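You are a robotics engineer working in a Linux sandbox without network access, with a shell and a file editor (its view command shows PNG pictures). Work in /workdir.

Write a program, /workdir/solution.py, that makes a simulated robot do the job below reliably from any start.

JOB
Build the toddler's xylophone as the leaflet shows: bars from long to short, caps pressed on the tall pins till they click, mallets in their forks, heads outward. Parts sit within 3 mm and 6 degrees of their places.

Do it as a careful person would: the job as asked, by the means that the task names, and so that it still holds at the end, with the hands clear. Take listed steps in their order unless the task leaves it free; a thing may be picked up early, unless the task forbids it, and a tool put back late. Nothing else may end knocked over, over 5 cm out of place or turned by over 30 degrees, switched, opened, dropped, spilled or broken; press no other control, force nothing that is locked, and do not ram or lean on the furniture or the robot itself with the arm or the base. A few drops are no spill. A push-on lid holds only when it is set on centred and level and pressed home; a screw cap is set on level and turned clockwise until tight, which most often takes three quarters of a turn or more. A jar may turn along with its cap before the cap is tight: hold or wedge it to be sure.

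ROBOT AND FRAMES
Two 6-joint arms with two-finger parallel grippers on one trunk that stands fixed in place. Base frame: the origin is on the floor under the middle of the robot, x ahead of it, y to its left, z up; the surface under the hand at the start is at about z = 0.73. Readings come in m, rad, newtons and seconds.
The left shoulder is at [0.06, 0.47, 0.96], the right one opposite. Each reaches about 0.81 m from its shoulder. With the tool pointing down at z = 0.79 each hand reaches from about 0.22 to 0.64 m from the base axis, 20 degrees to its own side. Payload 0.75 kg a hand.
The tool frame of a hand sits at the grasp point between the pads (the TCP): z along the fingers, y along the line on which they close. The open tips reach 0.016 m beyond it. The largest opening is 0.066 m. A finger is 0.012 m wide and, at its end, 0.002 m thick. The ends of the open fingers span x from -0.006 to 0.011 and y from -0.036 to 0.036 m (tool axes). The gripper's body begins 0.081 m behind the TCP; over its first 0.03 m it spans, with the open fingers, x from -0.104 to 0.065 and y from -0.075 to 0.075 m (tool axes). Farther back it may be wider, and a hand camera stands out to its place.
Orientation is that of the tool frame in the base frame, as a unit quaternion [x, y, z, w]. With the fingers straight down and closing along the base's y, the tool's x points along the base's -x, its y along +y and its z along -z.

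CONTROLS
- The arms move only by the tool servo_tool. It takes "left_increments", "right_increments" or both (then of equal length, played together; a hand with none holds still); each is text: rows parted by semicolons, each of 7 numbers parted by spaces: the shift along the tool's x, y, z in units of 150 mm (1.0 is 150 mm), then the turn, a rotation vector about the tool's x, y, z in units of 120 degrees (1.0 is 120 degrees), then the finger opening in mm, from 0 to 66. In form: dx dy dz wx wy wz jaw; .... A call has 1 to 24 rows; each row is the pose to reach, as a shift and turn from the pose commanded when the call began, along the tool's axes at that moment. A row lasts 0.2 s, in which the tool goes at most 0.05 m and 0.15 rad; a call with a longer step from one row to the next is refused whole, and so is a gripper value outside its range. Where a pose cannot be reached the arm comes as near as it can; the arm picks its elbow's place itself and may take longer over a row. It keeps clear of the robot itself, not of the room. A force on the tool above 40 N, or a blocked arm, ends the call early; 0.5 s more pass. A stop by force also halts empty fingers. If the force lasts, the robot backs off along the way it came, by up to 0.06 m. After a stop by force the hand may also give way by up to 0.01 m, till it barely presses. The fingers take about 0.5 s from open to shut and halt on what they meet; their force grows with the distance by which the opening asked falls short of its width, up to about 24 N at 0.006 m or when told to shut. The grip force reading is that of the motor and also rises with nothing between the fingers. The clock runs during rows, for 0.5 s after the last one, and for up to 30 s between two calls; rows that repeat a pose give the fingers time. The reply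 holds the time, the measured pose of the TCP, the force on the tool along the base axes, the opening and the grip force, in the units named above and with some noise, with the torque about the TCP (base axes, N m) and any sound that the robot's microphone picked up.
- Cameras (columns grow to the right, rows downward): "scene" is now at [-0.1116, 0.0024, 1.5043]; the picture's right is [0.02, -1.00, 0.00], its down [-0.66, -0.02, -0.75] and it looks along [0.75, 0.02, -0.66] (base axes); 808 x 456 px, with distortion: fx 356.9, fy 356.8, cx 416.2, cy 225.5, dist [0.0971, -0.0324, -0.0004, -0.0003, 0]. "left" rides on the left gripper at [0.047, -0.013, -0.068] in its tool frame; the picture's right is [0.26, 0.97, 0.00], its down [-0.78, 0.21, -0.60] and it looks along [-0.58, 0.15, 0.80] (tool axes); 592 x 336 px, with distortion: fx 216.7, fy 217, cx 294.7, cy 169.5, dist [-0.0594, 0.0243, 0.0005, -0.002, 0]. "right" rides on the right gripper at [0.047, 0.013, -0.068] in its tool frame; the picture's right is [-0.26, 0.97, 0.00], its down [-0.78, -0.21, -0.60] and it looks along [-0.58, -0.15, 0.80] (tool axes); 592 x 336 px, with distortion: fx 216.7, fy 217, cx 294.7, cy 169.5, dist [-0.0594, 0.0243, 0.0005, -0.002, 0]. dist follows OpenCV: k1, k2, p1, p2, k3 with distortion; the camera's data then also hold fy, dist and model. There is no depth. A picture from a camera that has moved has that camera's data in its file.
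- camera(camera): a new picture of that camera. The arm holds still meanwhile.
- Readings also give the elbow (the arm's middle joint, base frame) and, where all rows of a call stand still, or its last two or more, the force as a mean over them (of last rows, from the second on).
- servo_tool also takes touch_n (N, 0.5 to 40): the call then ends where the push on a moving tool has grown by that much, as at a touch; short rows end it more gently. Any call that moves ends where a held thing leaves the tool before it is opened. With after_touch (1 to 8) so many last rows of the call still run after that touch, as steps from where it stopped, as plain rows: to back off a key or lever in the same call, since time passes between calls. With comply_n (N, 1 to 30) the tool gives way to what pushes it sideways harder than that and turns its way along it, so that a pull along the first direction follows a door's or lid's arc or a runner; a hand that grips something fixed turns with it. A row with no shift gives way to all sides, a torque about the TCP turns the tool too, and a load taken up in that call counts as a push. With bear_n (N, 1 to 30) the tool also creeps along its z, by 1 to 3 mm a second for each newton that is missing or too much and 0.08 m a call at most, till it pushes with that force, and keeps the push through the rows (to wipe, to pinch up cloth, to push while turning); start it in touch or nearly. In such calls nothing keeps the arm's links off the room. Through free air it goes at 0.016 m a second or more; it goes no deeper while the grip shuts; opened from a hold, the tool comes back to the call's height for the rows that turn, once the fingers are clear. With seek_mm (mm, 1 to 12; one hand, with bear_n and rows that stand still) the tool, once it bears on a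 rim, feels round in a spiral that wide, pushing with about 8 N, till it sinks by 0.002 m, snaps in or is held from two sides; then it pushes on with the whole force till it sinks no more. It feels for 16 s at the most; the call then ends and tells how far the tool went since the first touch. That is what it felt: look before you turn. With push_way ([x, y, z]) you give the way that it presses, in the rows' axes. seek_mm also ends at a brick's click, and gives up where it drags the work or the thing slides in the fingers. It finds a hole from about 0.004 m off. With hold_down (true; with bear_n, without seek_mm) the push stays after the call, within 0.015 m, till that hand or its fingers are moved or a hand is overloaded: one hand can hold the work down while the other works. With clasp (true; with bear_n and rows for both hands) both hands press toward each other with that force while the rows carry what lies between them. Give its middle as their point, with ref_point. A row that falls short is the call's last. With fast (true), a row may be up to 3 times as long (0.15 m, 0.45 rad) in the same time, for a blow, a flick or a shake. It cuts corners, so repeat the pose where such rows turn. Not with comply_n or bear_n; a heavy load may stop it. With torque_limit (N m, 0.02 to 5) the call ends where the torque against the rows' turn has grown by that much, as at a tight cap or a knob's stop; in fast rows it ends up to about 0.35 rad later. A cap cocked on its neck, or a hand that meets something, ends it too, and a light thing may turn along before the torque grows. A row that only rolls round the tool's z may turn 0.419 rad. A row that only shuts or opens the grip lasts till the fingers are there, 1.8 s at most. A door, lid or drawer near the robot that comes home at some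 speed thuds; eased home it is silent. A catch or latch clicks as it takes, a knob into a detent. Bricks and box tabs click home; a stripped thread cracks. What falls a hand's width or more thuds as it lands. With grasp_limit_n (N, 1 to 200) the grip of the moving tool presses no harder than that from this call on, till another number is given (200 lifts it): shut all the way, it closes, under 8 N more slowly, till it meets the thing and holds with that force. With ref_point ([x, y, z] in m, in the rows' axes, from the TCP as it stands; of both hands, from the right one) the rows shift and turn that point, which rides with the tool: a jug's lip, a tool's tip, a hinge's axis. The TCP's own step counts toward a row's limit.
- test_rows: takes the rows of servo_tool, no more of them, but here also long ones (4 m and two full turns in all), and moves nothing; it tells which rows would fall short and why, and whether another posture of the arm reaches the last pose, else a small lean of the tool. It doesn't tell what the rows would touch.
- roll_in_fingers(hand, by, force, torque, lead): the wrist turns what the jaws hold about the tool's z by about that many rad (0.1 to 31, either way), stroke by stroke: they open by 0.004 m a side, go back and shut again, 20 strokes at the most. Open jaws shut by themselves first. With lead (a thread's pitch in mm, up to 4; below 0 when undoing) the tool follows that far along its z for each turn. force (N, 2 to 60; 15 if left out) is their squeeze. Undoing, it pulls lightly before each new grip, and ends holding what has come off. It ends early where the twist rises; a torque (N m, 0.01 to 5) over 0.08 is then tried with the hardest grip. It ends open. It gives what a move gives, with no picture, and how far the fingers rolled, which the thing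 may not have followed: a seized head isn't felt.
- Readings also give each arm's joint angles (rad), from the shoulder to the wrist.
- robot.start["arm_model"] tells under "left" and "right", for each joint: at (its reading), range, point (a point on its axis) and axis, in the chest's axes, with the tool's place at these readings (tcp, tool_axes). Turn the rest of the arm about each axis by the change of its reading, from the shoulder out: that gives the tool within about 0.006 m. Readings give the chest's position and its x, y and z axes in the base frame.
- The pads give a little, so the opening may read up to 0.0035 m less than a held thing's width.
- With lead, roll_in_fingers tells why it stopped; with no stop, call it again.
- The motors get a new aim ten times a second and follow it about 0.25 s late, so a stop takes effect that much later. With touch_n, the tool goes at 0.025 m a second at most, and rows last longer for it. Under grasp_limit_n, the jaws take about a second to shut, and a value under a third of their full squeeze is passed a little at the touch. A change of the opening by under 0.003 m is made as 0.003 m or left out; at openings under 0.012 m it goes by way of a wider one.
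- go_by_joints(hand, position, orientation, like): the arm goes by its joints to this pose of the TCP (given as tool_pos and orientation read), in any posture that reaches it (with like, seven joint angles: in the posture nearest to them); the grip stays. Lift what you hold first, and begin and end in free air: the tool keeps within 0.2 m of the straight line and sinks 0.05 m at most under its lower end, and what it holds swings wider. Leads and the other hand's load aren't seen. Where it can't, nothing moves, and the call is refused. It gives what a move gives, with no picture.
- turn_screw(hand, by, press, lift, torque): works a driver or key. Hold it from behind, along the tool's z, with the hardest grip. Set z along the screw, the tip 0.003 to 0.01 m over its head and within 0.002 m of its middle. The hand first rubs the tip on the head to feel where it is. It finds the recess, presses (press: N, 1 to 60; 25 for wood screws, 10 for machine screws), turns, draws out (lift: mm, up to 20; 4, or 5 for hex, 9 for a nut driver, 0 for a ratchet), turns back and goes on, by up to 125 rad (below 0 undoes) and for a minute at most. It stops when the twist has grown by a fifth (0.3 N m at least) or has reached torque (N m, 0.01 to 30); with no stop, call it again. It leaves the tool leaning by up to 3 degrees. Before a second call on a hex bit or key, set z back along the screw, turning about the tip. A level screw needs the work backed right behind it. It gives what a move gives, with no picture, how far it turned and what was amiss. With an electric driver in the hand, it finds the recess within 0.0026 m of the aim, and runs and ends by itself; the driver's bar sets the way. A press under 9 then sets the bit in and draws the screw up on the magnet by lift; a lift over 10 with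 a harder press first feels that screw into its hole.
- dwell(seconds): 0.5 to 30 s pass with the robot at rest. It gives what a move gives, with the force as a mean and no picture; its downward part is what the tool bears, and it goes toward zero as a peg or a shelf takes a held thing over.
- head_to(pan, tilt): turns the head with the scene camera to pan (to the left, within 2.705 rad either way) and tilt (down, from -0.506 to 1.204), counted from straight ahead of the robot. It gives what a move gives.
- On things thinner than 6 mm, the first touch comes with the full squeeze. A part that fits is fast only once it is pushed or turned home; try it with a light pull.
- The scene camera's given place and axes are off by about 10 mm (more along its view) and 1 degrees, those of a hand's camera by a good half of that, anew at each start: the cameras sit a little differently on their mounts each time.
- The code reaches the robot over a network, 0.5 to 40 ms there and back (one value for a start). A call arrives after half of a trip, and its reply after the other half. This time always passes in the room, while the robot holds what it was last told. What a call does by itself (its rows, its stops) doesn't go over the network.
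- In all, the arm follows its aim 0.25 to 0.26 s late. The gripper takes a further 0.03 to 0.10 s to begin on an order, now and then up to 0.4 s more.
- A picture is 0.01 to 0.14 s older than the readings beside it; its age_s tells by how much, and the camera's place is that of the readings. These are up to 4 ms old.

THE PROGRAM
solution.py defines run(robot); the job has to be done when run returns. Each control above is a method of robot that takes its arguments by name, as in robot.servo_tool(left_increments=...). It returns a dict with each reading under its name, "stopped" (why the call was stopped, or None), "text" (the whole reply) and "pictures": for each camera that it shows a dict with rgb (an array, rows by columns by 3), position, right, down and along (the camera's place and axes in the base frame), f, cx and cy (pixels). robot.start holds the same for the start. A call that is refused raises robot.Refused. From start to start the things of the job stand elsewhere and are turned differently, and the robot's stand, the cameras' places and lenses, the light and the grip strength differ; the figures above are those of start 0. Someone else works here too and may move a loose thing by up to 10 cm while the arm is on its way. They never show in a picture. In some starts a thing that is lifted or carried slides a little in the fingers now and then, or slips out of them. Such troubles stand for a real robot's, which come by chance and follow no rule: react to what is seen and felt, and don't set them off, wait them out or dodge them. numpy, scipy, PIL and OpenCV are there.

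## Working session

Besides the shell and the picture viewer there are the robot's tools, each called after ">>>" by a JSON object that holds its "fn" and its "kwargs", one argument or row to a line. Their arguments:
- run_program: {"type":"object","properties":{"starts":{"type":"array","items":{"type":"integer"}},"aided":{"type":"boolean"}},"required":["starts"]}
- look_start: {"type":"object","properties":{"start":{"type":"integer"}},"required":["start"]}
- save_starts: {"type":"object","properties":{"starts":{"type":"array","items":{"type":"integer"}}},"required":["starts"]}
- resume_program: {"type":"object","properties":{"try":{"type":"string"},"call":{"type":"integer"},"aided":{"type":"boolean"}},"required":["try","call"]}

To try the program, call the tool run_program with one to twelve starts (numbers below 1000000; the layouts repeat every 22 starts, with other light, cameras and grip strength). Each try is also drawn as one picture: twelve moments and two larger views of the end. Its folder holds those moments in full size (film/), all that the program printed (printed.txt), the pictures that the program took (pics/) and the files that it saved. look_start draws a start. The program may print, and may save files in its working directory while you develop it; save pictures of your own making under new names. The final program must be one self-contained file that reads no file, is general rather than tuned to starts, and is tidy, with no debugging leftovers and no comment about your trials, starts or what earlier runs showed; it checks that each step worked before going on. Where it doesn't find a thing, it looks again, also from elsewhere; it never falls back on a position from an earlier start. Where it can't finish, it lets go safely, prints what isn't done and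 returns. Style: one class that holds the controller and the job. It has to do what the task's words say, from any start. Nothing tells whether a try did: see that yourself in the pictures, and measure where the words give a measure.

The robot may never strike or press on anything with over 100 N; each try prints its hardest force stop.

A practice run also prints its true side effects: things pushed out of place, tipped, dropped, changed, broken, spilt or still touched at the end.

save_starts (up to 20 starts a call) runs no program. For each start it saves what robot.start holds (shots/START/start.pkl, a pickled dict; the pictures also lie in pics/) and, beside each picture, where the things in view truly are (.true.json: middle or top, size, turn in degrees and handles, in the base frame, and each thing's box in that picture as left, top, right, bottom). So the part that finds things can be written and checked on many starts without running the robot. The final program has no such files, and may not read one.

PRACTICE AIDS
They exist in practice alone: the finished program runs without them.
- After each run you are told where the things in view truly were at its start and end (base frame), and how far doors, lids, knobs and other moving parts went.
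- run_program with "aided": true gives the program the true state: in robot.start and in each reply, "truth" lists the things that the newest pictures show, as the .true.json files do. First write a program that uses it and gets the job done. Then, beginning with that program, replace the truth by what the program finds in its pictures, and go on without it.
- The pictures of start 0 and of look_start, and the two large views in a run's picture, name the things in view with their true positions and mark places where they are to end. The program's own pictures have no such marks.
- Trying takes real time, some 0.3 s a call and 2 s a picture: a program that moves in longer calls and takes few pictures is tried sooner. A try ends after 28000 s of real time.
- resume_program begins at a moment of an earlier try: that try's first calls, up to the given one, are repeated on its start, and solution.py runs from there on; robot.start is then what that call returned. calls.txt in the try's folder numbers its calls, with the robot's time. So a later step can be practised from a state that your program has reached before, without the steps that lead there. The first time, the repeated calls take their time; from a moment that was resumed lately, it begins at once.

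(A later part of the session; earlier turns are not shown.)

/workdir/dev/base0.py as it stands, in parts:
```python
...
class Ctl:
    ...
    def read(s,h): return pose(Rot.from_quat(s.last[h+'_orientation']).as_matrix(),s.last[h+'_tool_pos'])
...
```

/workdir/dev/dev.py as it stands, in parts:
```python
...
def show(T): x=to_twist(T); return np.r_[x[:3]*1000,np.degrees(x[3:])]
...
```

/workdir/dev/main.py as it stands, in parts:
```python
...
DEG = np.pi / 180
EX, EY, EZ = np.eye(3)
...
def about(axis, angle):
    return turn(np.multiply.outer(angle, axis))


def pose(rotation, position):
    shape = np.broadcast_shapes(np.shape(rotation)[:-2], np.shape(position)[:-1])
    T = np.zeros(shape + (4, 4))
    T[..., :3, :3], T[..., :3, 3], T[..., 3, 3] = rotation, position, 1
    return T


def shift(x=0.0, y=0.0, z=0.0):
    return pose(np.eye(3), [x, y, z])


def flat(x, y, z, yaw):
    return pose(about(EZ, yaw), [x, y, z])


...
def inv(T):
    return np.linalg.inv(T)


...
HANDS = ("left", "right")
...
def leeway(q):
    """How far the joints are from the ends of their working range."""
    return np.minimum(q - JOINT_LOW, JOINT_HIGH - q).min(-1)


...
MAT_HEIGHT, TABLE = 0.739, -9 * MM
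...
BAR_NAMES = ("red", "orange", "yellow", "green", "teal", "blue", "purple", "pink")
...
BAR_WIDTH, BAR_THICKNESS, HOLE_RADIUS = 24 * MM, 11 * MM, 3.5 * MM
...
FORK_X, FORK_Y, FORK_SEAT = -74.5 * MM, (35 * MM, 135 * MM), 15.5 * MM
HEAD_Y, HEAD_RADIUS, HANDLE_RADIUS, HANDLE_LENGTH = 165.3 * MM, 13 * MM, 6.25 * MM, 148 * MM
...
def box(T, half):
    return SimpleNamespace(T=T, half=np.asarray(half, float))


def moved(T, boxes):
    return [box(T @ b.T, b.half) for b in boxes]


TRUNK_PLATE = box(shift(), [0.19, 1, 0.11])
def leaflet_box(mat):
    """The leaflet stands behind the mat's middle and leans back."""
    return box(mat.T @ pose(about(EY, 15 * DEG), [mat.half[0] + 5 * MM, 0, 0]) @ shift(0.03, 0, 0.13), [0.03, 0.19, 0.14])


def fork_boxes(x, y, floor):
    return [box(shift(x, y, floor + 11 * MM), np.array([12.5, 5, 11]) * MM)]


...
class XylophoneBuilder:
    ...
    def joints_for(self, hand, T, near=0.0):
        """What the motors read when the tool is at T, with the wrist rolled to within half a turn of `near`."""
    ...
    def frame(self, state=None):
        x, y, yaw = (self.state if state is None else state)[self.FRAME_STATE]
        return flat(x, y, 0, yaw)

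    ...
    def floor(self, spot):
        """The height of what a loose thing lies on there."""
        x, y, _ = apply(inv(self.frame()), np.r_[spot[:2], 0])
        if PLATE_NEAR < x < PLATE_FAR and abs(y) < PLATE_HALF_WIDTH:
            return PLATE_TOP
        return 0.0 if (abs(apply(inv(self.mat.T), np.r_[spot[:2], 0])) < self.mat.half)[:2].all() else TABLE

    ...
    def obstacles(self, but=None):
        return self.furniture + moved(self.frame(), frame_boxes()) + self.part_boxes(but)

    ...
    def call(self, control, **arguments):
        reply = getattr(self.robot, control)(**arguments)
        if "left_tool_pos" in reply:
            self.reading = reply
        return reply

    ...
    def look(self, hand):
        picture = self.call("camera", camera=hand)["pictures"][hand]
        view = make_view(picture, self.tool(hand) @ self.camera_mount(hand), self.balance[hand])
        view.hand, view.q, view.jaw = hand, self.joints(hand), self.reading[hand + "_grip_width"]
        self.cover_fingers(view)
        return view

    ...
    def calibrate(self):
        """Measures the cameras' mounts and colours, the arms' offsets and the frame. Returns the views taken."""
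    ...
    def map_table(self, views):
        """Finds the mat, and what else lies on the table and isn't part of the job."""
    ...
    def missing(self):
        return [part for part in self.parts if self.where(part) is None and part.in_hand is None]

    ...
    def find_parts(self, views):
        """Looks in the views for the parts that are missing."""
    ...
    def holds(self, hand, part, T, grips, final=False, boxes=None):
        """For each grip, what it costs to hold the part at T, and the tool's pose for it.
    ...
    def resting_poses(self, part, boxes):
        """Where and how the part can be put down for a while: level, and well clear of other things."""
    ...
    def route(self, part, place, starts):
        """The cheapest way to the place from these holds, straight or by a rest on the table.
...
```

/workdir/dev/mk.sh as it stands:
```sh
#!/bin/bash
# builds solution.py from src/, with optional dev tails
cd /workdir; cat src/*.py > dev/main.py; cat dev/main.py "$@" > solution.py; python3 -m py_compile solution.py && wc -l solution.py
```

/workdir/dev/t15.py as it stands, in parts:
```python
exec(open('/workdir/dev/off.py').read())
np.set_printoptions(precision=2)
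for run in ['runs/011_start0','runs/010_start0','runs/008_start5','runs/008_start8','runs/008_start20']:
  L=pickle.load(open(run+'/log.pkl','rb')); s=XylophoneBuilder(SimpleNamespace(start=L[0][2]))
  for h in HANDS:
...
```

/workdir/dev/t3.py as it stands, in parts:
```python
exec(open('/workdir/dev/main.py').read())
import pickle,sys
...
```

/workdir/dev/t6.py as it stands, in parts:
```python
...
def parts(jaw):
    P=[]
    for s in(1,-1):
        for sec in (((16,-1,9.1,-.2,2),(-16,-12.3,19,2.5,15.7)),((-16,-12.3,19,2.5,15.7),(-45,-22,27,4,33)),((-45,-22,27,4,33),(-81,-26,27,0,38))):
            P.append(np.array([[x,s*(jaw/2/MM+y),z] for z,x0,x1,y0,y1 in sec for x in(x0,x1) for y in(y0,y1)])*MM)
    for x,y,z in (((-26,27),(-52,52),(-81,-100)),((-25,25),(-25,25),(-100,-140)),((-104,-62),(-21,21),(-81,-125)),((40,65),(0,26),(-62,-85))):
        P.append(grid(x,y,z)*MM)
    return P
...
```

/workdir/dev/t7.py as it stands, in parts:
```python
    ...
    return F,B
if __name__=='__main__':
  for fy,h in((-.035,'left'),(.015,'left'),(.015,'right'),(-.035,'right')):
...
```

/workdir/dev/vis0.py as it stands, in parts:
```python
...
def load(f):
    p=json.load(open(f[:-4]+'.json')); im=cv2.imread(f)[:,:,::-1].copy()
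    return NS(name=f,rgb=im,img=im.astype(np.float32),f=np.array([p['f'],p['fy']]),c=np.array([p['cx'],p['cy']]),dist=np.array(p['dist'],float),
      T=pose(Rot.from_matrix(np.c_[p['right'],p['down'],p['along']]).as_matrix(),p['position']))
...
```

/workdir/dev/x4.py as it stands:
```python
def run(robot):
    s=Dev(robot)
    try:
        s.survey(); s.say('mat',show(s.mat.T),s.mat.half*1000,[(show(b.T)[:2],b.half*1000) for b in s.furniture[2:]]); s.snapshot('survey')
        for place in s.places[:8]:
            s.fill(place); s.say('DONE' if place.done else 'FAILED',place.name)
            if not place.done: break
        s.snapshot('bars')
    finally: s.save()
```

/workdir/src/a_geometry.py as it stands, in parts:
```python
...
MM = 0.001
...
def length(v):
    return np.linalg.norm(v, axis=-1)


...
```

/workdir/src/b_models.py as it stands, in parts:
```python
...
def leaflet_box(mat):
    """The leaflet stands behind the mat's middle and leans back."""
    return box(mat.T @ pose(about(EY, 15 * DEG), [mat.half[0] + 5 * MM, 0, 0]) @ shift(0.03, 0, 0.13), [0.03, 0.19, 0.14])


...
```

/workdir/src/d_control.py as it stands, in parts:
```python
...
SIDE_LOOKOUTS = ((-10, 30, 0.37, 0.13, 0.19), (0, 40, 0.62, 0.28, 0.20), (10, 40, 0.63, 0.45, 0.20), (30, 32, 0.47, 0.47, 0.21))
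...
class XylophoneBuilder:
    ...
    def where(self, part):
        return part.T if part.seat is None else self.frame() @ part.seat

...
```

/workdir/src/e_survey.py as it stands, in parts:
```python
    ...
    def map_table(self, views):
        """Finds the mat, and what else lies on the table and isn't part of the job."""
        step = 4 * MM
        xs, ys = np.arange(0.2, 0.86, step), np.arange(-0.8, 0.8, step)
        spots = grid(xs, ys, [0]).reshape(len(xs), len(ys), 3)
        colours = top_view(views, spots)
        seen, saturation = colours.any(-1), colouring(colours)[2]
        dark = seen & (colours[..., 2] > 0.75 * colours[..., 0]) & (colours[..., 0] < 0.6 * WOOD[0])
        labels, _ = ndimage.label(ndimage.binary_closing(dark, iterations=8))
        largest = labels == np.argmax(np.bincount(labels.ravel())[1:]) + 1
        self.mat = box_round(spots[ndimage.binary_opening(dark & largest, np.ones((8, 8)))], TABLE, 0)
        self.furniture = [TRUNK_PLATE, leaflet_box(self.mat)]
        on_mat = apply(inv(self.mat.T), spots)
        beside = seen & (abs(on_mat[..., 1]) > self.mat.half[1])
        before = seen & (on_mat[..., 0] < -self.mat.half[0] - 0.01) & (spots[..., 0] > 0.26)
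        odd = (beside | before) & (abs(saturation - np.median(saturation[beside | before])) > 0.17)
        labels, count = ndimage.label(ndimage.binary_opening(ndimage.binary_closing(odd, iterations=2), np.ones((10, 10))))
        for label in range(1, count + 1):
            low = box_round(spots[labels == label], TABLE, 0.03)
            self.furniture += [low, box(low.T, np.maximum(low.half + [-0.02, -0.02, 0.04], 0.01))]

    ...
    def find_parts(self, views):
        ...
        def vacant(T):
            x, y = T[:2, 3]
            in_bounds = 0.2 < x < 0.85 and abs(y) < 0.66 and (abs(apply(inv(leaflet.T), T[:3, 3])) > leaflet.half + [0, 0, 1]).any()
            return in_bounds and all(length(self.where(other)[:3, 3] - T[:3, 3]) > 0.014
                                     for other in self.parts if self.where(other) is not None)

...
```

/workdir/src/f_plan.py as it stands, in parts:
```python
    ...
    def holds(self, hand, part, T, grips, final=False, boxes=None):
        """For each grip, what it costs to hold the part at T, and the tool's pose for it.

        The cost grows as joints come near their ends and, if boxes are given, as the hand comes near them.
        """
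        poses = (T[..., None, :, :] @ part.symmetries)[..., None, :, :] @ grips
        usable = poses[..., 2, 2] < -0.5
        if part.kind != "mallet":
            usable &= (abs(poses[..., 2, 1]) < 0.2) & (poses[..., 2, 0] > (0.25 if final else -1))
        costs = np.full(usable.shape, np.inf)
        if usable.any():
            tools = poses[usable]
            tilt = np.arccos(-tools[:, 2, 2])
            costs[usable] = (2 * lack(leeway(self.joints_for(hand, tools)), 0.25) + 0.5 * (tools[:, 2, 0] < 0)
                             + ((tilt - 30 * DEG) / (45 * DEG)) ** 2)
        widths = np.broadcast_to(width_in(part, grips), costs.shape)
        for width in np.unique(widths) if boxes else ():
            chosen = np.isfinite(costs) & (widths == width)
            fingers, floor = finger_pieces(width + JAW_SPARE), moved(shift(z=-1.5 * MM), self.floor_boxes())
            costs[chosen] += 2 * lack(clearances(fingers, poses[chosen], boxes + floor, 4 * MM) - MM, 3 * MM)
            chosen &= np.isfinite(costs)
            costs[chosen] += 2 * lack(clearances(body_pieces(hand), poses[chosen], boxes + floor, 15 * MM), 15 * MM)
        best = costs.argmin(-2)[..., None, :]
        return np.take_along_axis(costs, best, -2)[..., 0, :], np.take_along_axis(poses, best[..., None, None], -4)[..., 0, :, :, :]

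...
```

```bash
cd /workdir && cat > dev/off.py <<'E'
exec(open('/workdir/dev/main.py').read())
exec(open('/workdir/dev/dev.py').read())
import sys,glob,json
sys.path.insert(0,'/workdir/dev'); from sheet import sheet
def replay(run,cls=XylophoneBuilder):
    L=pickle.load(open(run+'/log.pkl','rb')); s=cls(SimpleNamespace(start=L[0][2])); V=[]
    for i,l in enumerate(L):
        if 'left_tool_pos' in l[2]: s.reading=l[2]
        if l[0]=='camera' and l[1]['camera']!='scene':
            s.robot.camera=lambda camera:l[2]; v=s.look(l[1]['camera']); v.n=i+1; V.append(v)
    return s,V
E
cat > dev/t16.py <<'E'
exec(open('/workdir/dev/off.py').read())
def setup(S):
    st=pickle.load(open('shots/%d/start.pkl'%S,'rb')); s=XylophoneBuilder(SimpleNamespace(start=st))
    th=json.load(open('shots/%d/pics/000_scene.true.json'%S))['things']; caps=s.parts[8:16]; ms=s.parts[16:]
    for t in th:
        c=np.array(t['centre'])-[0,0,MAT_HEIGHT]; n=t['name']
        if 'frame' in n: s.state[30:]=[c[0]-.004,c[1],0]; s.mat=box(shift(c[0]-.004+.032,c[1],TABLE/2),[.171,.455,-TABLE/2]); s.furniture=[TRUNK_PLATE,leaflet_box(s.mat),box(shift(.5,c[1]+.62,0.01),[.09,.09,.02]),box(shift(.5,c[1]+.62,0.01),[.07,.07,.06])]
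    for t in th:
        c=np.array(t['centre'])-[0,0,MAT_HEIGHT]; n=t['name']
        if 'bar' in n: s.parts[BAR_NAMES.index(n.split()[0])].T=flat(c[0],c[1],s.floor(c)+BAR_THICKNESS/2,(t['yaw']+90)*DEG)
        if 'cap' in n: caps.pop().T=shift(c[0],c[1],s.floor(c)+.007)@pose(about(EY,0 if t['tilt']<45 else np.pi/2 if t['tilt']<135 else np.pi),[0,0,0])
    for m,g in zip(ms,(1,-1)):
        m.T=s.frame()@flat(.1585,g*HEAD_Y,FORK_SEAT,g*np.pi/2)
        for y in FORK_Y: s.furniture+=moved(s.frame(),fork_boxes(.1585,g*y,0))
    return s
if __name__=='__main__':
  for S in map(int,sys.argv[1:]):
    s=setup(S); print('START',S); nc=sum(p.T is not None for p in s.parts[8:16]); tt=time.time()
    for place in s.places:
        loose=[p for p in s.parts if p.T is not None and p.kind==place.kind and p.index in(None,place.index)]
        if place.kind=='cap' and place.index in (1,3,6)[:8-nc] or not loose: continue
        part=max(loose,key=lambda p:p.T[1,3]); txt=''; t=time.time()
        for leg in range(4):
            boxes=s.obstacles(part); holds={h:s.holds(h,part,part.T,part.grips,boxes=boxes) for h in HANDS}
            try: r=s.route(part,place,{h:(part.grips,holds[h][0]+part.costs) for h in HANDS})
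            except Setback as e: txt+=str(e); break
            a=holds[r.hand][1][r.grip]; b=r.T@part.grips[r.grip]
            f=lambda T:'(%.0f,%.0f az%.0f t%.0f l%.2f)'%(T[0,3]*1e3,T[1,3]*1e3,np.degrees(np.arctan2(T[1,2],T[0,2])),np.degrees(np.arccos(-T[2,2]))*np.sign(T[2,0]),leeway(s.joints_for(r.hand,T)))
            txt+=' %s %.1f %s>%s'%(r.hand[0],r.cost,f(a),f(b))
            if r.final: part.T=None; part.seat=inv(s.frame())@r.T; break
            part.T=r.T
        print('  ',part.name[:6],'%.1fs'%(time.time()-t),txt)
E
python3 dev/t16.py 0 2 12
```

```text
START 0
   red ba 1.3s  r 1.1 (592,-326 az2 t20 l0.25)>(282,-57 az-120 t20 l0.26) l 0.0 (283,-55 az-120 t30 l0.29)>(545,119 az0 t30 l0.36)
   orange 0.1s  l 0.0 (590,200 az-3 t30 l0.26)>(545,75 az0 t30 l0.25)
   yellow 1.4s  l 1.9 (576,417 az159 t10 l0.24)>(281,1 az-120 t10 l0.40) l 0.5 (288,14 az-120 t35 l0.42)>(534,31 az0 t35 l0.16)
   green  1.3s  r 2.2 (592,-382 az-1 t20 l0.18)>(281,-3 az105 t20 l0.37) r 0.9 (284,-16 az105 t40 l0.31)>(534,-13 az0 t40 l0.12)
   teal b 0.1s  r 0.3 (591,-270 az2 t25 l0.25)>(546,-57 az0 t25 l0.16)
   blue b 2.0s  l 1.3 (490,324 az-159 t30 l0.25)>(280,115 az90 t30 l0.32) r 0.2 (280,115 az90 t30 l0.24)>(545,-101 az0 t30 l0.32)
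   purple 0.1s  r 0.0 (607,-469 az29 t25 l0.28)>(546,-145 az0 t25 l0.39)
   pink b 1.1s  l 2.3 (689,344 az-8 t-30 l0.24)>(280,-112 az-90 t-30 l0.26) r 0.1 (280,-115 az-90 t30 l0.32)>(545,-189 az0 t30 l0.29)
   cap 0.1s  l 0.7 (674,276 az-30 t30 l0.21)>(584,119 az0 t30 l0.27)
   cap 0.2s  l 1.0 (402,234 az-120 t35 l0.52)>(580,37 az-30 t35 l0.20)
   cap 0.2s  l 6.8 (382,183 az0 t50 l0.41)>(575,-51 az-30 t50 l0.01)
   cap 0.1s  r 2.4 (360,-296 az0 t30 l0.11)>(574,-101 az0 t30 l0.26)
   cap 0.3s  r 0.3 (395,-398 az-120 t15 l0.60)>(574,-189 az0 t15 l0.35)
   mallet 0.2s  l 4.7 (672,139 az-57 t44 l0.02)>(441,139 az-76 t37 l0.22)
   mallet 0.9s  r 2.2 (672,-208 az53 t38 l0.12)>(441,-208 az78 t30 l0.28)
START 2
   red ba 1.6s  r 1.0 (591,-276 az2 t25 l0.24)>(339,56 az75 t25 l0.28) l 0.0 (341,65 az-105 t30 l0.36)>(560,168 az0 t30 l0.36)
   orange 0.1s  l 0.0 (591,250 az-3 t25 l0.28)>(561,124 az0 t25 l0.31)
   yellow 0.1s  l 0.2 (639,408 az4 t25 l0.21)>(561,80 az0 t25 l0.18)
   green  1.3s  r 1.7 (592,-332 az-1 t20 l0.31)>(340,57 az90 t20 l0.26) l 0.6 (340,77 az-90 t40 l0.24)>(549,36 az0 t40 l0.16)
   teal b 1.3s  r 2.4 (578,-221 az2 t40 l0.10)>(549,-8 az0 t40 l0.04)
   blue b 1.8s  l 1.9 (639,356 az9 t15 l0.27)>(282,-1 az165 t15 l0.20) r 0.6 (285,-1 az165 t30 l0.19)>(560,-52 az0 t30 l0.13)
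   purple 0.2s  r 0.0 (576,-431 az72 t30 l0.39)>(560,-96 az0 t30 l0.27)
   pink b 2.1s  l 1.3 (461,423 az143 t15 l0.54)>(282,-1 az165 t15 l0.20) r 0.0 (284,-1 az165 t25 l0.23)>(561,-140 az0 t25 l0.34)
   cap 0.2s  l 0.3 (510,364 az-120 t20 l0.43)>(601,168 az0 t20 l0.26)
   cap 0.0s  l 1.8 (721,298 az0 t40 l0.11)>(599,90 az-60 t40 l0.25)
   cap 0.3s  r 1.7 (384,45 az15 t40 l0.25)>(591,-14 az30 t40 l0.13)
   cap 0.2s  r 1.0 (473,-239 az75 t35 l0.31)>(594,-62 az60 t35 l0.18)
   cap 0.3s  r 0.3 (467,-361 az-120 t20 l0.47)>(589,-142 az15 t20 l0.26)
   mallet 0.3s  l 4.5 (687,188 az-57 t44 l0.03)>(456,188 az-76 t37 l0.28)
   mallet 0.2s  r 3.7 (686,-160 az53 t44 l0.02)>(455,-160 az80 t35 l0.31)
START 12
   red ba 1.4s  r 1.1 (592,-326 az2 t20 l0.25)>(281,-57 az-105 t20 l0.27) l 0.0 (281,-55 az-105 t30 l0.35)>(545,119 az0 t30 l0.36)
   orange 0.1s  l 0.0 (590,200 az-3 t30 l0.26)>(545,75 az0 t30 l0.25)
   yellow 0.2s  l 0.5 (538,358 az88 t35 l0.26)>(534,31 az0 t35 l0.16)
   green  0.2s  r 0.9 (439,-417 az-84 t40 l0.51)>(534,-13 az0 t40 l0.12)
   teal b 0.1s  r 0.3 (591,-270 az2 t25 l0.25)>(546,-57 az0 t25 l0.16)
   blue b 0.0s no hand can take the blue bar there
   purple 0.2s  r 0.2 (562,-501 az-81 t30 l0.36)>(555,-145 az0 t30 l0.39)
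   pink b 1.6s  l 2.1 (619,294 az-102 t20 l0.07)>(281,57 az105 t20 l0.27) r 0.0 (281,55 az105 t30 l0.35)>(545,-189 az0 t30 l0.29)
   cap 0.2s  l 0.4 (494,221 az-120 t20 l0.38)>(586,121 az-15 t20 l0.23)
   cap 0.3s no hand can take the cap there
   cap 0.3s no hand can take the cap there
   cap 0.3s no hand can take the cap there
   cap 0.3s no hand can take the cap there
   mallet 0.2s  l 4.7 (672,139 az-57 t44 l0.02)>(441,139 az-76 t37 l0.22)
   mallet 0.9s  r 1.9 (671,-208 az49 t39 l0.15)>(441,-208 az82 t29 l0.33)<string>:1222: RuntimeWarning: invalid value encountered in arccos
```

```bash
cd /workdir && cat > dev/t17.py <<'E'
exec(open('/workdir/dev/off.py').read())
class B(XylophoneBuilder):
    def note(s,w,*a):
        if w=='frame': print('%d:%d'%(a[0].n,a[1].share*100),end=' ')
        if w=='found': print(a[0].name[:4],a[1].T[:3,3]*1000,'%.1f %.2f'%(a[1].T[2,2],a[1].share),end='; ')
for S in sys.argv[1:]:
    s,V=replay('runs/008_start'+S,B); it=iter(V); t=time.time()
    s.park=lambda h:None; s.look_from=lambda h,T:next(it); SIDE_LOOKOUTS=SIDE_LOOKOUTS[:3]
    v=s.calibrate(); print('\n',s.state[30:]*[1e3,1e3,57.3],time.time()-t); s.map_table(v); print('mat',show(s.mat.T),s.mat.half*1000,[(show(b.T)[:2],b.half*1000) for b in s.furniture[2::2]],time.time()-t); s.find_parts(v); print('\nmissing',[p.name for p in s.missing()],time.time()-t)
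E
python3 dev/t17.py 14 11
```

```text
5:99 7:86 9:84 11:100 13:97 17:89 19:98 21:94 23:82 25:96 27:99 31:98 5:99 7:85 9:84 11:100 13:95 17:89 19:98 21:95 23:82 25:96 27:99 31:98 5:99 7:86 
 [517.1 -35.5   0.1] 6.049077033996582
mat [550.  -34.   -4.5   0.    0.    0. ] [162.  454.    4.5] [(array([531.7, 581.1]), array([60.2, 89.7, 19.5]))] 6.311282634735107
red  [ 439.3 -449.     3.9] 1.0 0.87; oran [496.2 240.8   4.5] 1.0 0.96; yell [365.  187.2   1.2] 1.0 0.99; gree [ 565.1 -379.6    2.2] 1.0 1.00; teal [ 594.5 -271.     2.9] 1.0 0.98; blue [591.9 224.8   3.2] 1.0 0.99; purp [ 672.9 -469.7    2.4] 1.0 0.97; pink [743.1 254.6  -6. ] 1.0 0.89; cap [468.5 376.9   2.7] 1.0 1.00; cap [ 520.4 -311.7    5. ] 1.0 1.00; cap [697.9 352.9   2.9] 1.0 1.00; cap [ 469.3 -305.6    4.6] 1.0 1.00; cap [429.9 293.3   2. ] 1.0 1.00; cap [436.2 180.4   2.5] 1.0 1.00; cap [ 523.7 -320.8   -6.1] 1.0 0.94; cap [ 370.1 -254.    -4.7] 0.0 0.96; mall [677.2 128.6  12. ] 1.0 0.98; mall [ 675.3 -201.3   13.2] 1.0 0.92; 
missing [] 11.969837188720703
5:97 7:95 9:81 11:98 13:99 17:91 19:99 21:97 23:87 25:100 27:98 31:98 5:97 7:96 9:81 11:98 13:99 17:91 19:99 21:97 23:87 25:100 27:98 31:98 5:98 7:95 
 [509.2  17.8  -0.1] 4.637587547302246
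mat [542.   18.   -4.5   0.    0.    0. ] [162.  454.    4.5] [(array([502., 642.]), array([82. , 98. , 19.5])), (array([ 530., -626.]), array([34. , 26. , 19.5]))] 4.879571437835693
red  [ 585.7 -274.8    3.2] 1.0 1.00; oran [585.7 252.8   2.8] 1.0 1.00; yell [553.5 450.3   2.8] 1.0 0.97; gree [ 584.8 -438.     3.1] 1.0 0.99; teal [ 585.9 -219.     3.3] 1.0 1.00; blue [585.8 365.6   1.2] 1.0 0.99; purp [ 442.9 -381.     4.2] 1.0 0.99; pink [585.6 309.    3.4] 1.0 1.00; cap [459.  288.    3.1] 1.0 1.00; cap [ 667.9 -376.9    4. ] 1.0 1.00; cap [462.  405.7   3.4] 1.0 1.00; cap [ 553.8 -390.1    2.9] 1.0 1.00; cap [ 416.7 -285.5    3.4] 1.0 1.00; cap [435.1 336.4   3.4] 1.0 1.00; cap [ 329.9 -367.1   -1.3] 1.0 0.90; cap [717.5 284.8  -2.4] 1.0 0.84; mall [666.9 182.6  11.6] 1.0 0.95; mall [ 667.  -148.8   12.8] 1.0 0.94; 
missing [] 12.563487529754639
```

```bash
cd /workdir && cat > dev/t18.py <<'E'
import sys; S,x,y,pl=map(float,sys.argv[1:5]); sys.argv=sys.argv[:1]
exec(open('/workdir/dev/t16.py').read())
s=setup(int(S)); part=min([p for p in s.parts if p.T is not None],key=lambda p:length(p.T[:2,3]-[x,y])); print(show(part.T))
boxes=s.obstacles(part)
for h in HANDS:
    for b in (None,boxes):
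        c,P=s.holds(h,part,part.T,part.grips,boxes=b); print(h,b is not None,' '.join('%d:%.1f'%(np.degrees(np.arccos(-P[i,2,2]))*np.sign(P[i,2,0]),c[i]) for i in np.flatnonzero(np.isfinite(c))))
    c,P=s.holds(h,part,s.frame()@s.places[int(pl)].seat,part.grips,True,boxes=b); print(h,'goal',' '.join('%d:%.1f'%(np.degrees(np.arccos(-P[i,2,2]))*np.sign(P[i,2,0]),c[i]) for i in np.flatnonzero(np.isfinite(c))))
print(len(s.resting_poses(part,boxes)))
E
python3 dev/t18.py 0 .395 .183 12; python3 dev/t18.py 12 .35 .03 10
```

```text
[395. 183.   7.   0.   0.   0.]
left False -59:0.9 -54:0.8 -50:0.7 -45:0.6 -39:0.5 -34:0.5 -29:0.5 -25:0.5 -20:0.5 -15:0.6 -10:0.7 -4:0.8 4:0.3 10:0.2 15:0.1 20:0.0 25:0.0 29:0.0 34:0.0 39:0.0 45:0.1 50:0.2 55:0.3 59:0.4
left True -59:2.7 -55:1.2 -50:0.9 -45:0.8 -39:0.7 -34:0.6 -29:0.5 -25:0.5 -20:0.5 -15:0.6 -10:0.7 -4:0.8 4:0.3 10:0.2 15:0.1 20:0.0 25:0.0 29:0.0 35:0.1 39:0.1 45:0.3 50:1.6
left goal 50:3.9
right False -55:2.8 -50:2.6 55:2.3
right True -55:4.6 -50:2.9
right goal 20:1.5 24:0.4 29:0.1 34:0.0 39:0.0 45:0.2 50:1.4
741
[347.  31.  -2.   0. 180.   0.]
left False 4:0.3 9:0.2 15:0.1 20:0.0 25:0.0 30:0.0 34:0.0 40:0.0 45:0.1 50:0.2 54:0.3 -54:0.8 -49:0.7 -44:0.6 -39:0.5 -34:0.5 -29:0.5 -25:0.5 -20:0.5 -15:0.6 -9:0.7 -4:0.8
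left True 4:0.3 9:0.2 15:0.1 20:0.0 25:0.0 29:0.0 34:0.1 40:0.7 45:1.2 -54:2.6 -50:2.0 -44:1.3 -39:0.7 -34:0.6 -30:0.5 -25:0.5 -20:0.5 -15:0.6 -9:0.7 -4:0.8
left goal 24:1.4 29:0.4 34:0.1 39:0.1 45:0.2 50:0.6 55:2.5
right False 4:0.4 9:0.2 15:0.1 20:0.0 25:0.0 29:0.0 34:0.0 40:0.0 45:0.1 50:0.2 54:0.3 -54:0.8 -50:0.7 -45:0.6 -40:0.5 -34:0.5 -29:0.5 -25:0.5 -20:0.5 -15:0.6 -9:0.7 -4:0.9
right True 4:0.4 9:0.2 15:0.1 20:0.0 25:0.0 29:0.0 34:0.1 40:0.7 45:1.6 -54:4.3 -50:3.0 -45:1.3 -40:0.8 -35:0.6 -30:0.5 -25:0.5 -20:0.5 -15:0.6 -9:0.7 -4:0.9
right goal 39:1.9 45:1.1 50:1.8
775<string>:1222: RuntimeWarning: invalid value encountered in arccos
<string>:1222: RuntimeWarning: invalid value encountered in arccos
```

```bash
cd /workdir && python3 - <<'E'
p='src/f_plan.py'; s=open(p).read()
s=s.replace("tilt = np.arccos(-tools[:, 2, 2])","tilt = np.arcsin(length(tools[:, :2, 2]))"); open(p,'w').write(s)
p='src/b_models.py'; s=open(p).read()
s=s.replace("[mat.half[0] + 5 * MM, 0, 0]","[mat.half[0] + 8 * MM, 0, 0]"); open(p,'w').write(s)
p='src/e_survey.py'; s=open(p).read()
s=s.replace("np.ones((8, 8)))], TABLE, 0)\n","np.ones((8, 8)))], TABLE, 0)\n        self.mat.half[:2] += 3 * MM\n")
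s=s.replace("all(length(self.where(other)[:3, 3] - T[:3, 3]) > 0.014","all(length(self.where(other)[:2, 3] - T[:2, 3]) > 0.014")
open(p,'w').write(s)
p='dev/t16.py'; s=open(p).read()
s=s.replace("[.171,.455,","[.165,.457,"); open(p,'w').write(s)
E
dev/mk.sh dev/dev.py dev/x4.py; (python3 dev/t16.py 0 1 2 3 4 5 6 7 8 9 10 > /tmp/p1.txt &  python3 dev/t16.py 11 12 13 14 15 16 17 18 19 20 21 > /tmp/p2.txt; wait); cat /tmp/p1.txt /tmp/p2.txt | grep -E "START|no hand| [lr] ([3-9]|[1-9][0-9])\.[0-9] \(" | cut -c1-190
```

```text
1536 solution.py
START 0
   mallet 0.3s  l 4.7 (672,139 az-57 t44 l0.02)>(441,139 az-76 t37 l0.22)
START 1
   red ba 0.0s no hand can take the red bar there
START 2
   cap 0.0s no hand can take the cap there
   cap 0.0s no hand can take the cap there
   cap 0.0s no hand can take the cap there
   cap 0.0s no hand can take the cap there
   mallet 0.3s  l 4.5 (687,188 az-57 t44 l0.03)>(456,188 az-76 t37 l0.28)
   mallet 0.2s  r 3.4 (686,-160 az53 t44 l0.02)>(455,-160 az80 t35 l0.31)
START 3
   purple 0.0s no hand can take the purple bar there
   cap 0.1s no hand can take the cap there
   mallet 0.5s  l 3.2 (673,189 az-62 t41 l0.05)>(441,189 az-76 t37 l0.26)
START 4
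   yellow 0.0s no hand can take the yellow bar there
   mallet 0.2s  l 4.7 (672,139 az-57 t44 l0.02)>(441,139 az-76 t37 l0.22)
START 5
   red ba 0.0s no hand can take the red bar there
   blue b 0.0s no hand can take the blue bar there
START 6
   mallet 0.2s  l 4.7 (672,139 az-57 t44 l0.02)>(441,139 az-76 t37 l0.22)
START 7
   red ba 1.0s  r 3.5 (360,-374 az-56 t-30 l0.40)>(290,83 az105 t-30 l0.28) l 0.0 (281,115 az105 t30 l0.30)>(545,119 az0 t30 l0.36)
   green  1.1s  r 3.6 (631,-327 az-76 t10 l0.05)>(281,-61 az120 t10 l0.47) r 1.0 (288,-74 az120 t40 l0.49)>(534,-13 az0 t40 l0.12)
   teal b 0.0s no hand can take the teal bar there
   blue b 0.8s  l 4.8 (734,288 az-34 t-40 l0.01)>(280,121 az-90 t-40 l0.25) r 0.2 (280,115 az90 t30 l0.24)>(545,-101 az0 t30 l0.32)
   mallet 0.2s  l 4.7 (672,139 az-57 t44 l0.02)>(441,139 az-76 t37 l0.22)
START 8
   green  0.6s  r 7.4 (363,-258 az-79 t-25 l0.52)>(292,-45 az105 t-25 l0.29) r 0.9 (284,-16 az105 t40 l0.31)>(534,-13 az0 t40 l0.12)
   mallet 0.3s  l 4.7 (672,139 az-57 t44 l0.02)>(441,139 az-76 t37 l0.22)
START 9
   mallet 0.5s  l 3.2 (673,189 az-62 t41 l0.05)>(441,189 az-76 t37 l0.26)
START 10
   orange 0.1s no hand can take the orange bar there
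   green  0.1s no hand can take the green bar there
   purple 0.0s  r 3.7 (578,-515 az170 t15 l0.13)>(518,-145 az0 t15 l0.40)
   cap 0.0s  l 3.0 (722,253 az0 t40 l0.02)>(583,119 az0 t40 l0.32)
   cap 0.1s no hand can take the cap there
   cap 0.1s no hand can take the cap there
   cap 0.1s no hand can take the cap there
   mallet 0.2s  l 4.7 (672,139 az-57 t44 l0.02)>(441,139 az-76 t37 l0.22)
START 11
   mallet 0.5s  l 3.2 (673,189 az-62 t41 l0.05)>(441,189 az-76 t37 l0.26)
START 12
   blue b 0.0s no hand can take the blue bar there
   cap 0.7s  l 4.3 (347,43 az-90 t40 l0.22)>(425,265 az-135 t-50 l0.30) l 1.8 (414,254 az45 t-55 l0.42)>(580,37 az-30 t35 l0.20)
   mallet 0.2s  l 4.7 (672,139 az-57 t44 l0.02)>(441,139 az-76 t37 l0.22)
START 13
   purple 0.0s no hand can take the purple bar there
   mallet 0.2s  l 4.7 (672,139 az-57 t44 l0.02)>(441,139 az-76 t37 l0.22)
START 14
   purple 0.0s no hand can take the purple bar there
   pink b 0.0s no hand can take the pink bar there
   mallet 0.2s  l 4.7 (672,139 az-57 t44 l0.02)>(441,139 az-76 t37 l0.22)
START 15
   blue b 0.8s  l 4.1 (724,351 az-4 t30 l0.05)>(285,1 az-165 t30 l0.19) r 1.5 (293,3 az-165 t20 l0.10)>(537,-51 az0 t20 l0.11)
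   purple 0.0s no hand can take the purple bar there
   cap 0.1s no hand can take the cap there
   cap 0.1s no hand can take the cap there
   cap 0.1s no hand can take the cap there
   mallet 0.5s  l 3.2 (673,189 az-62 t41 l0.05)>(441,189 az-76 t37 l0.26)
START 16
   blue b 0.0s no hand can take the blue bar there
   cap 0.1s no hand can take the cap there
   mallet 0.5s  l 3.2 (673,189 az-62 t41 l0.05)>(441,189 az-76 t37 l0.26)
START 17
   mallet 0.2s  l 4.7 (672,139 az-57 t44 l0.02)>(441,139 az-76 t37 l0.22)
START 18
   green  0.9s  r 3.3 (543,-515 az177 t10 l0.34)>(286,-70 az120 t10 l0.47) r 1.0 (288,-74 az120 t40 l0.49)>(534,-13 az0 t40 l0.12)
   teal b 0.0s no hand can take the teal bar there
   cap 0.1s no hand can take the cap there
   cap 0.1s no hand can take the cap there
   cap 0.1s no hand can take the cap there
   mallet 0.2s  l 4.7 (672,139 az-57 t44 l0.02)>(441,139 az-76 t37 l0.22)
START 19
   mallet 0.5s  l 3.2 (673,189 az-62 t41 l0.05)>(441,189 az-76 t37 l0.26)
START 20
   mallet 0.2s  l 4.7 (672,139 az-57 t44 l0.02)>(441,139 az-76 t37 l0.22)
START 21
   orange 0.0s no hand can take the orange bar there
   mallet 0.2s  l 4.7 (672,139 az-57 t44 l0.02)>(441,139 az-76 t37 l0.22)
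```

```bash
cd /workdir && cat > dev/t19.py <<'E'
import sys; sys.argv=sys.argv[:1]
exec(open('/workdir/dev/t16.py').read())
for S in range(22):
    s=setup(S); th=json.load(open('shots/%d/pics/000_scene.true.json'%S))['things']
    for part in s.parts[:16]:
        if part.T is None: continue
        boxes=[b for b in s.obstacles(part)]
        c=min(s.holds(h,part,part.T,part.grips,boxes=boxes)[0].min() for h in HANDS); c0=min(s.holds(h,part,part.T,part.grips)[0].min() for h in HANDS)
        t=min(th,key=lambda t:length(np.array(t['centre'][:2])-part.T[:2,3]))
        if c>2 or t['tilt']>0: print(S,part.name,'ik %.1f full %.1f'%(c0,c),t['centre'],'yaw',t['yaw']+90,'tilt',t['tilt'],t['foot_top_z'],'mat',s.mat.T[:2,3]*1000, 'z %.0f'%(part.T[2,3]*1000+739))
E
python3 dev/t19.py
```

```text
1 red bar ik 2.6 full inf [0.731, -0.337, 0.743] yaw 60.0 tilt 9 [0.73, 0.756] mat [549. -35.] z 736
1 purple bar ik 0.0 full 0.0 [0.621, -0.513, 0.742] yaw -77.0 tilt 7 [0.73, 0.755] mat [549. -35.] z 736
2 cap ik 0.0 full inf [0.395, 0.048, 0.746] yaw 205.0 tilt 0 [0.739, 0.753] mat [564.  14.] z 737
2 cap ik 0.8 full inf [0.733, 0.298, 0.737] yaw 96.0 tilt 0 [0.73, 0.744] mat [564.  14.] z 737
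3 purple bar ik inf full inf [0.702, -0.336, 0.744] yaw 270.0 tilt 0 [0.739, 0.75] mat [549.  15.] z 744
3 cap ik 0.0 full inf [0.604, -0.444, 0.746] yaw -19.0 tilt 0 [0.739, 0.753] mat [549.  15.] z 737
4 yellow bar ik inf full inf [0.714, 0.272, 0.744] yaw -79.0 tilt 0 [0.739, 0.75] mat [549. -35.] z 744
5 red bar ik 0.0 full inf [0.531, -0.504, 0.742] yaw 190.0 tilt 16 [0.73, 0.754] mat [549. -35.] z 736
5 blue bar ik inf full inf [0.698, 0.353, 0.744] yaw -79.0 tilt 0 [0.739, 0.75] mat [549. -35.] z 744
6 pink bar ik 0.0 full 0.0 [0.366, 0.228, 0.743] yaw -16.0 tilt 7 [0.73, 0.756] mat [549. -35.] z 736
7 teal bar ik inf full inf [0.729, -0.335, 0.743] yaw 69.0 tilt 12 [0.73, 0.755] mat [549. -35.] z 736
7 blue bar ik 0.2 full 2.7 [0.735, 0.288, 0.743] yaw 146.0 tilt 7 [0.73, 0.755] mat [549. -35.] z 736
7 purple bar ik 0.5 full 0.6 [0.64, -0.502, 0.744] yaw 99.0 tilt 8 [0.73, 0.757] mat [549. -35.] z 736
8 green bar ik 0.0 full 2.5 [0.372, -0.304, 0.742] yaw 101.0 tilt 16 [0.73, 0.755] mat [549. -35.] z 736
8 purple bar ik 0.0 full 0.0 [0.589, -0.506, 0.743] yaw -43.0 tilt 9 [0.73, 0.756] mat [549. -35.] z 736
10 orange bar ik 0.0 full inf [0.381, 0.247, 0.744] yaw 98.0 tilt 0 [0.739, 0.75] mat [549. -35.] z 736
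10 green bar ik 0.0 full inf [0.373, -0.244, 0.742] yaw 99.0 tilt 19 [0.73, 0.755] mat [549. -35.] z 736
10 purple bar ik 0.0 full 0.7 [0.546, -0.509, 0.741] yaw 170.0 tilt 15 [0.73, 0.752] mat [549. -35.] z 736
10 cap ik 1.2 full 3.0 [0.734, 0.253, 0.737] yaw 18.0 tilt 0 [0.73, 0.744] mat [549. -35.] z 737
10 cap ik 0.0 full inf [0.382, 0.101, 0.746] yaw 184.0 tilt 0 [0.739, 0.753] mat [549. -35.] z 737
11 cap ik 0.0 full 0.0 [0.338, -0.369, 0.738] yaw 204.0 tilt 90 [0.728, 0.748] mat [549.  15.] z 737
12 blue bar ik inf full inf [0.711, 0.319, 0.744] yaw 107.0 tilt 0 [0.739, 0.75] mat [549. -35.] z 744
12 purple bar ik 0.0 full 0.0 [0.561, -0.496, 0.744] yaw -81.0 tilt 9 [0.73, 0.759] mat [549. -35.] z 736
12 cap ik 0.0 full 0.0 [0.347, 0.031, 0.737] yaw 145.0 tilt 180 [0.73, 0.744] mat [549. -35.] z 737
13 purple bar ik 0.1 full inf [0.595, -0.512, 0.735] yaw 0.0 tilt 0 [0.73, 0.741] mat [549. -35.] z 736
14 yellow bar ik 0.0 full 0.0 [0.366, 0.187, 0.742] yaw 243.0 tilt 9 [0.73, 0.755] mat [549. -35.] z 736
14 purple bar ik inf full inf [0.672, -0.469, 0.744] yaw -89.0 tilt 0 [0.739, 0.75] mat [549. -35.] z 744
14 pink bar ik inf full inf [0.742, 0.254, 0.735] yaw -85.0 tilt 0 [0.73, 0.741] mat [549. -35.] z 736
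15 blue bar ik 0.4 full 0.7 [0.729, 0.351, 0.743] yaw -4.0 tilt 7 [0.73, 0.757] mat [549.  15.] z 736
15 purple bar ik 0.0 full inf [0.517, -0.444, 0.744] yaw 2.0 tilt 0 [0.739, 0.75] mat [549.  15.] z 736
15 cap ik 0.0 full inf [0.384, 0.091, 0.746] yaw 17.0 tilt 0 [0.739, 0.753] mat [549.  15.] z 737
15 cap ik 0.6 full inf [0.719, -0.269, 0.746] yaw 78.0 tilt 0 [0.739, 0.753] mat [549.  15.] z 737
15 cap ik 0.0 full 0.0 [0.604, -0.472, 0.737] yaw 149.0 tilt 180 [0.73, 0.744] mat [549.  15.] z 737
16 blue bar ik inf full inf [0.678, 0.407, 0.744] yaw -83.0 tilt 0 [0.739, 0.75] mat [549.  15.] z 744
16 cap ik 0.0 full inf [0.383, -0.275, 0.746] yaw 249.0 tilt 0 [0.739, 0.753] mat [549.  15.] z 737
17 red bar ik 0.6 full 0.8 [0.646, -0.512, 0.743] yaw -81.0 tilt 5 [0.73, 0.756] mat [549. -35.] z 736
18 teal bar ik inf full inf [0.716, -0.343, 0.744] yaw 269.0 tilt 0 [0.739, 0.75] mat [549. -35.] z 736
18 cap ik 0.0 full inf [0.382, 0.131, 0.746] yaw -22.0 tilt 0 [0.739, 0.753] mat [549. -35.] z 737
21 orange bar ik inf full inf [0.726, 0.305, 0.743] yaw -82.0 tilt 21 [0.73, 0.755] mat [549. -35.] z 736
```

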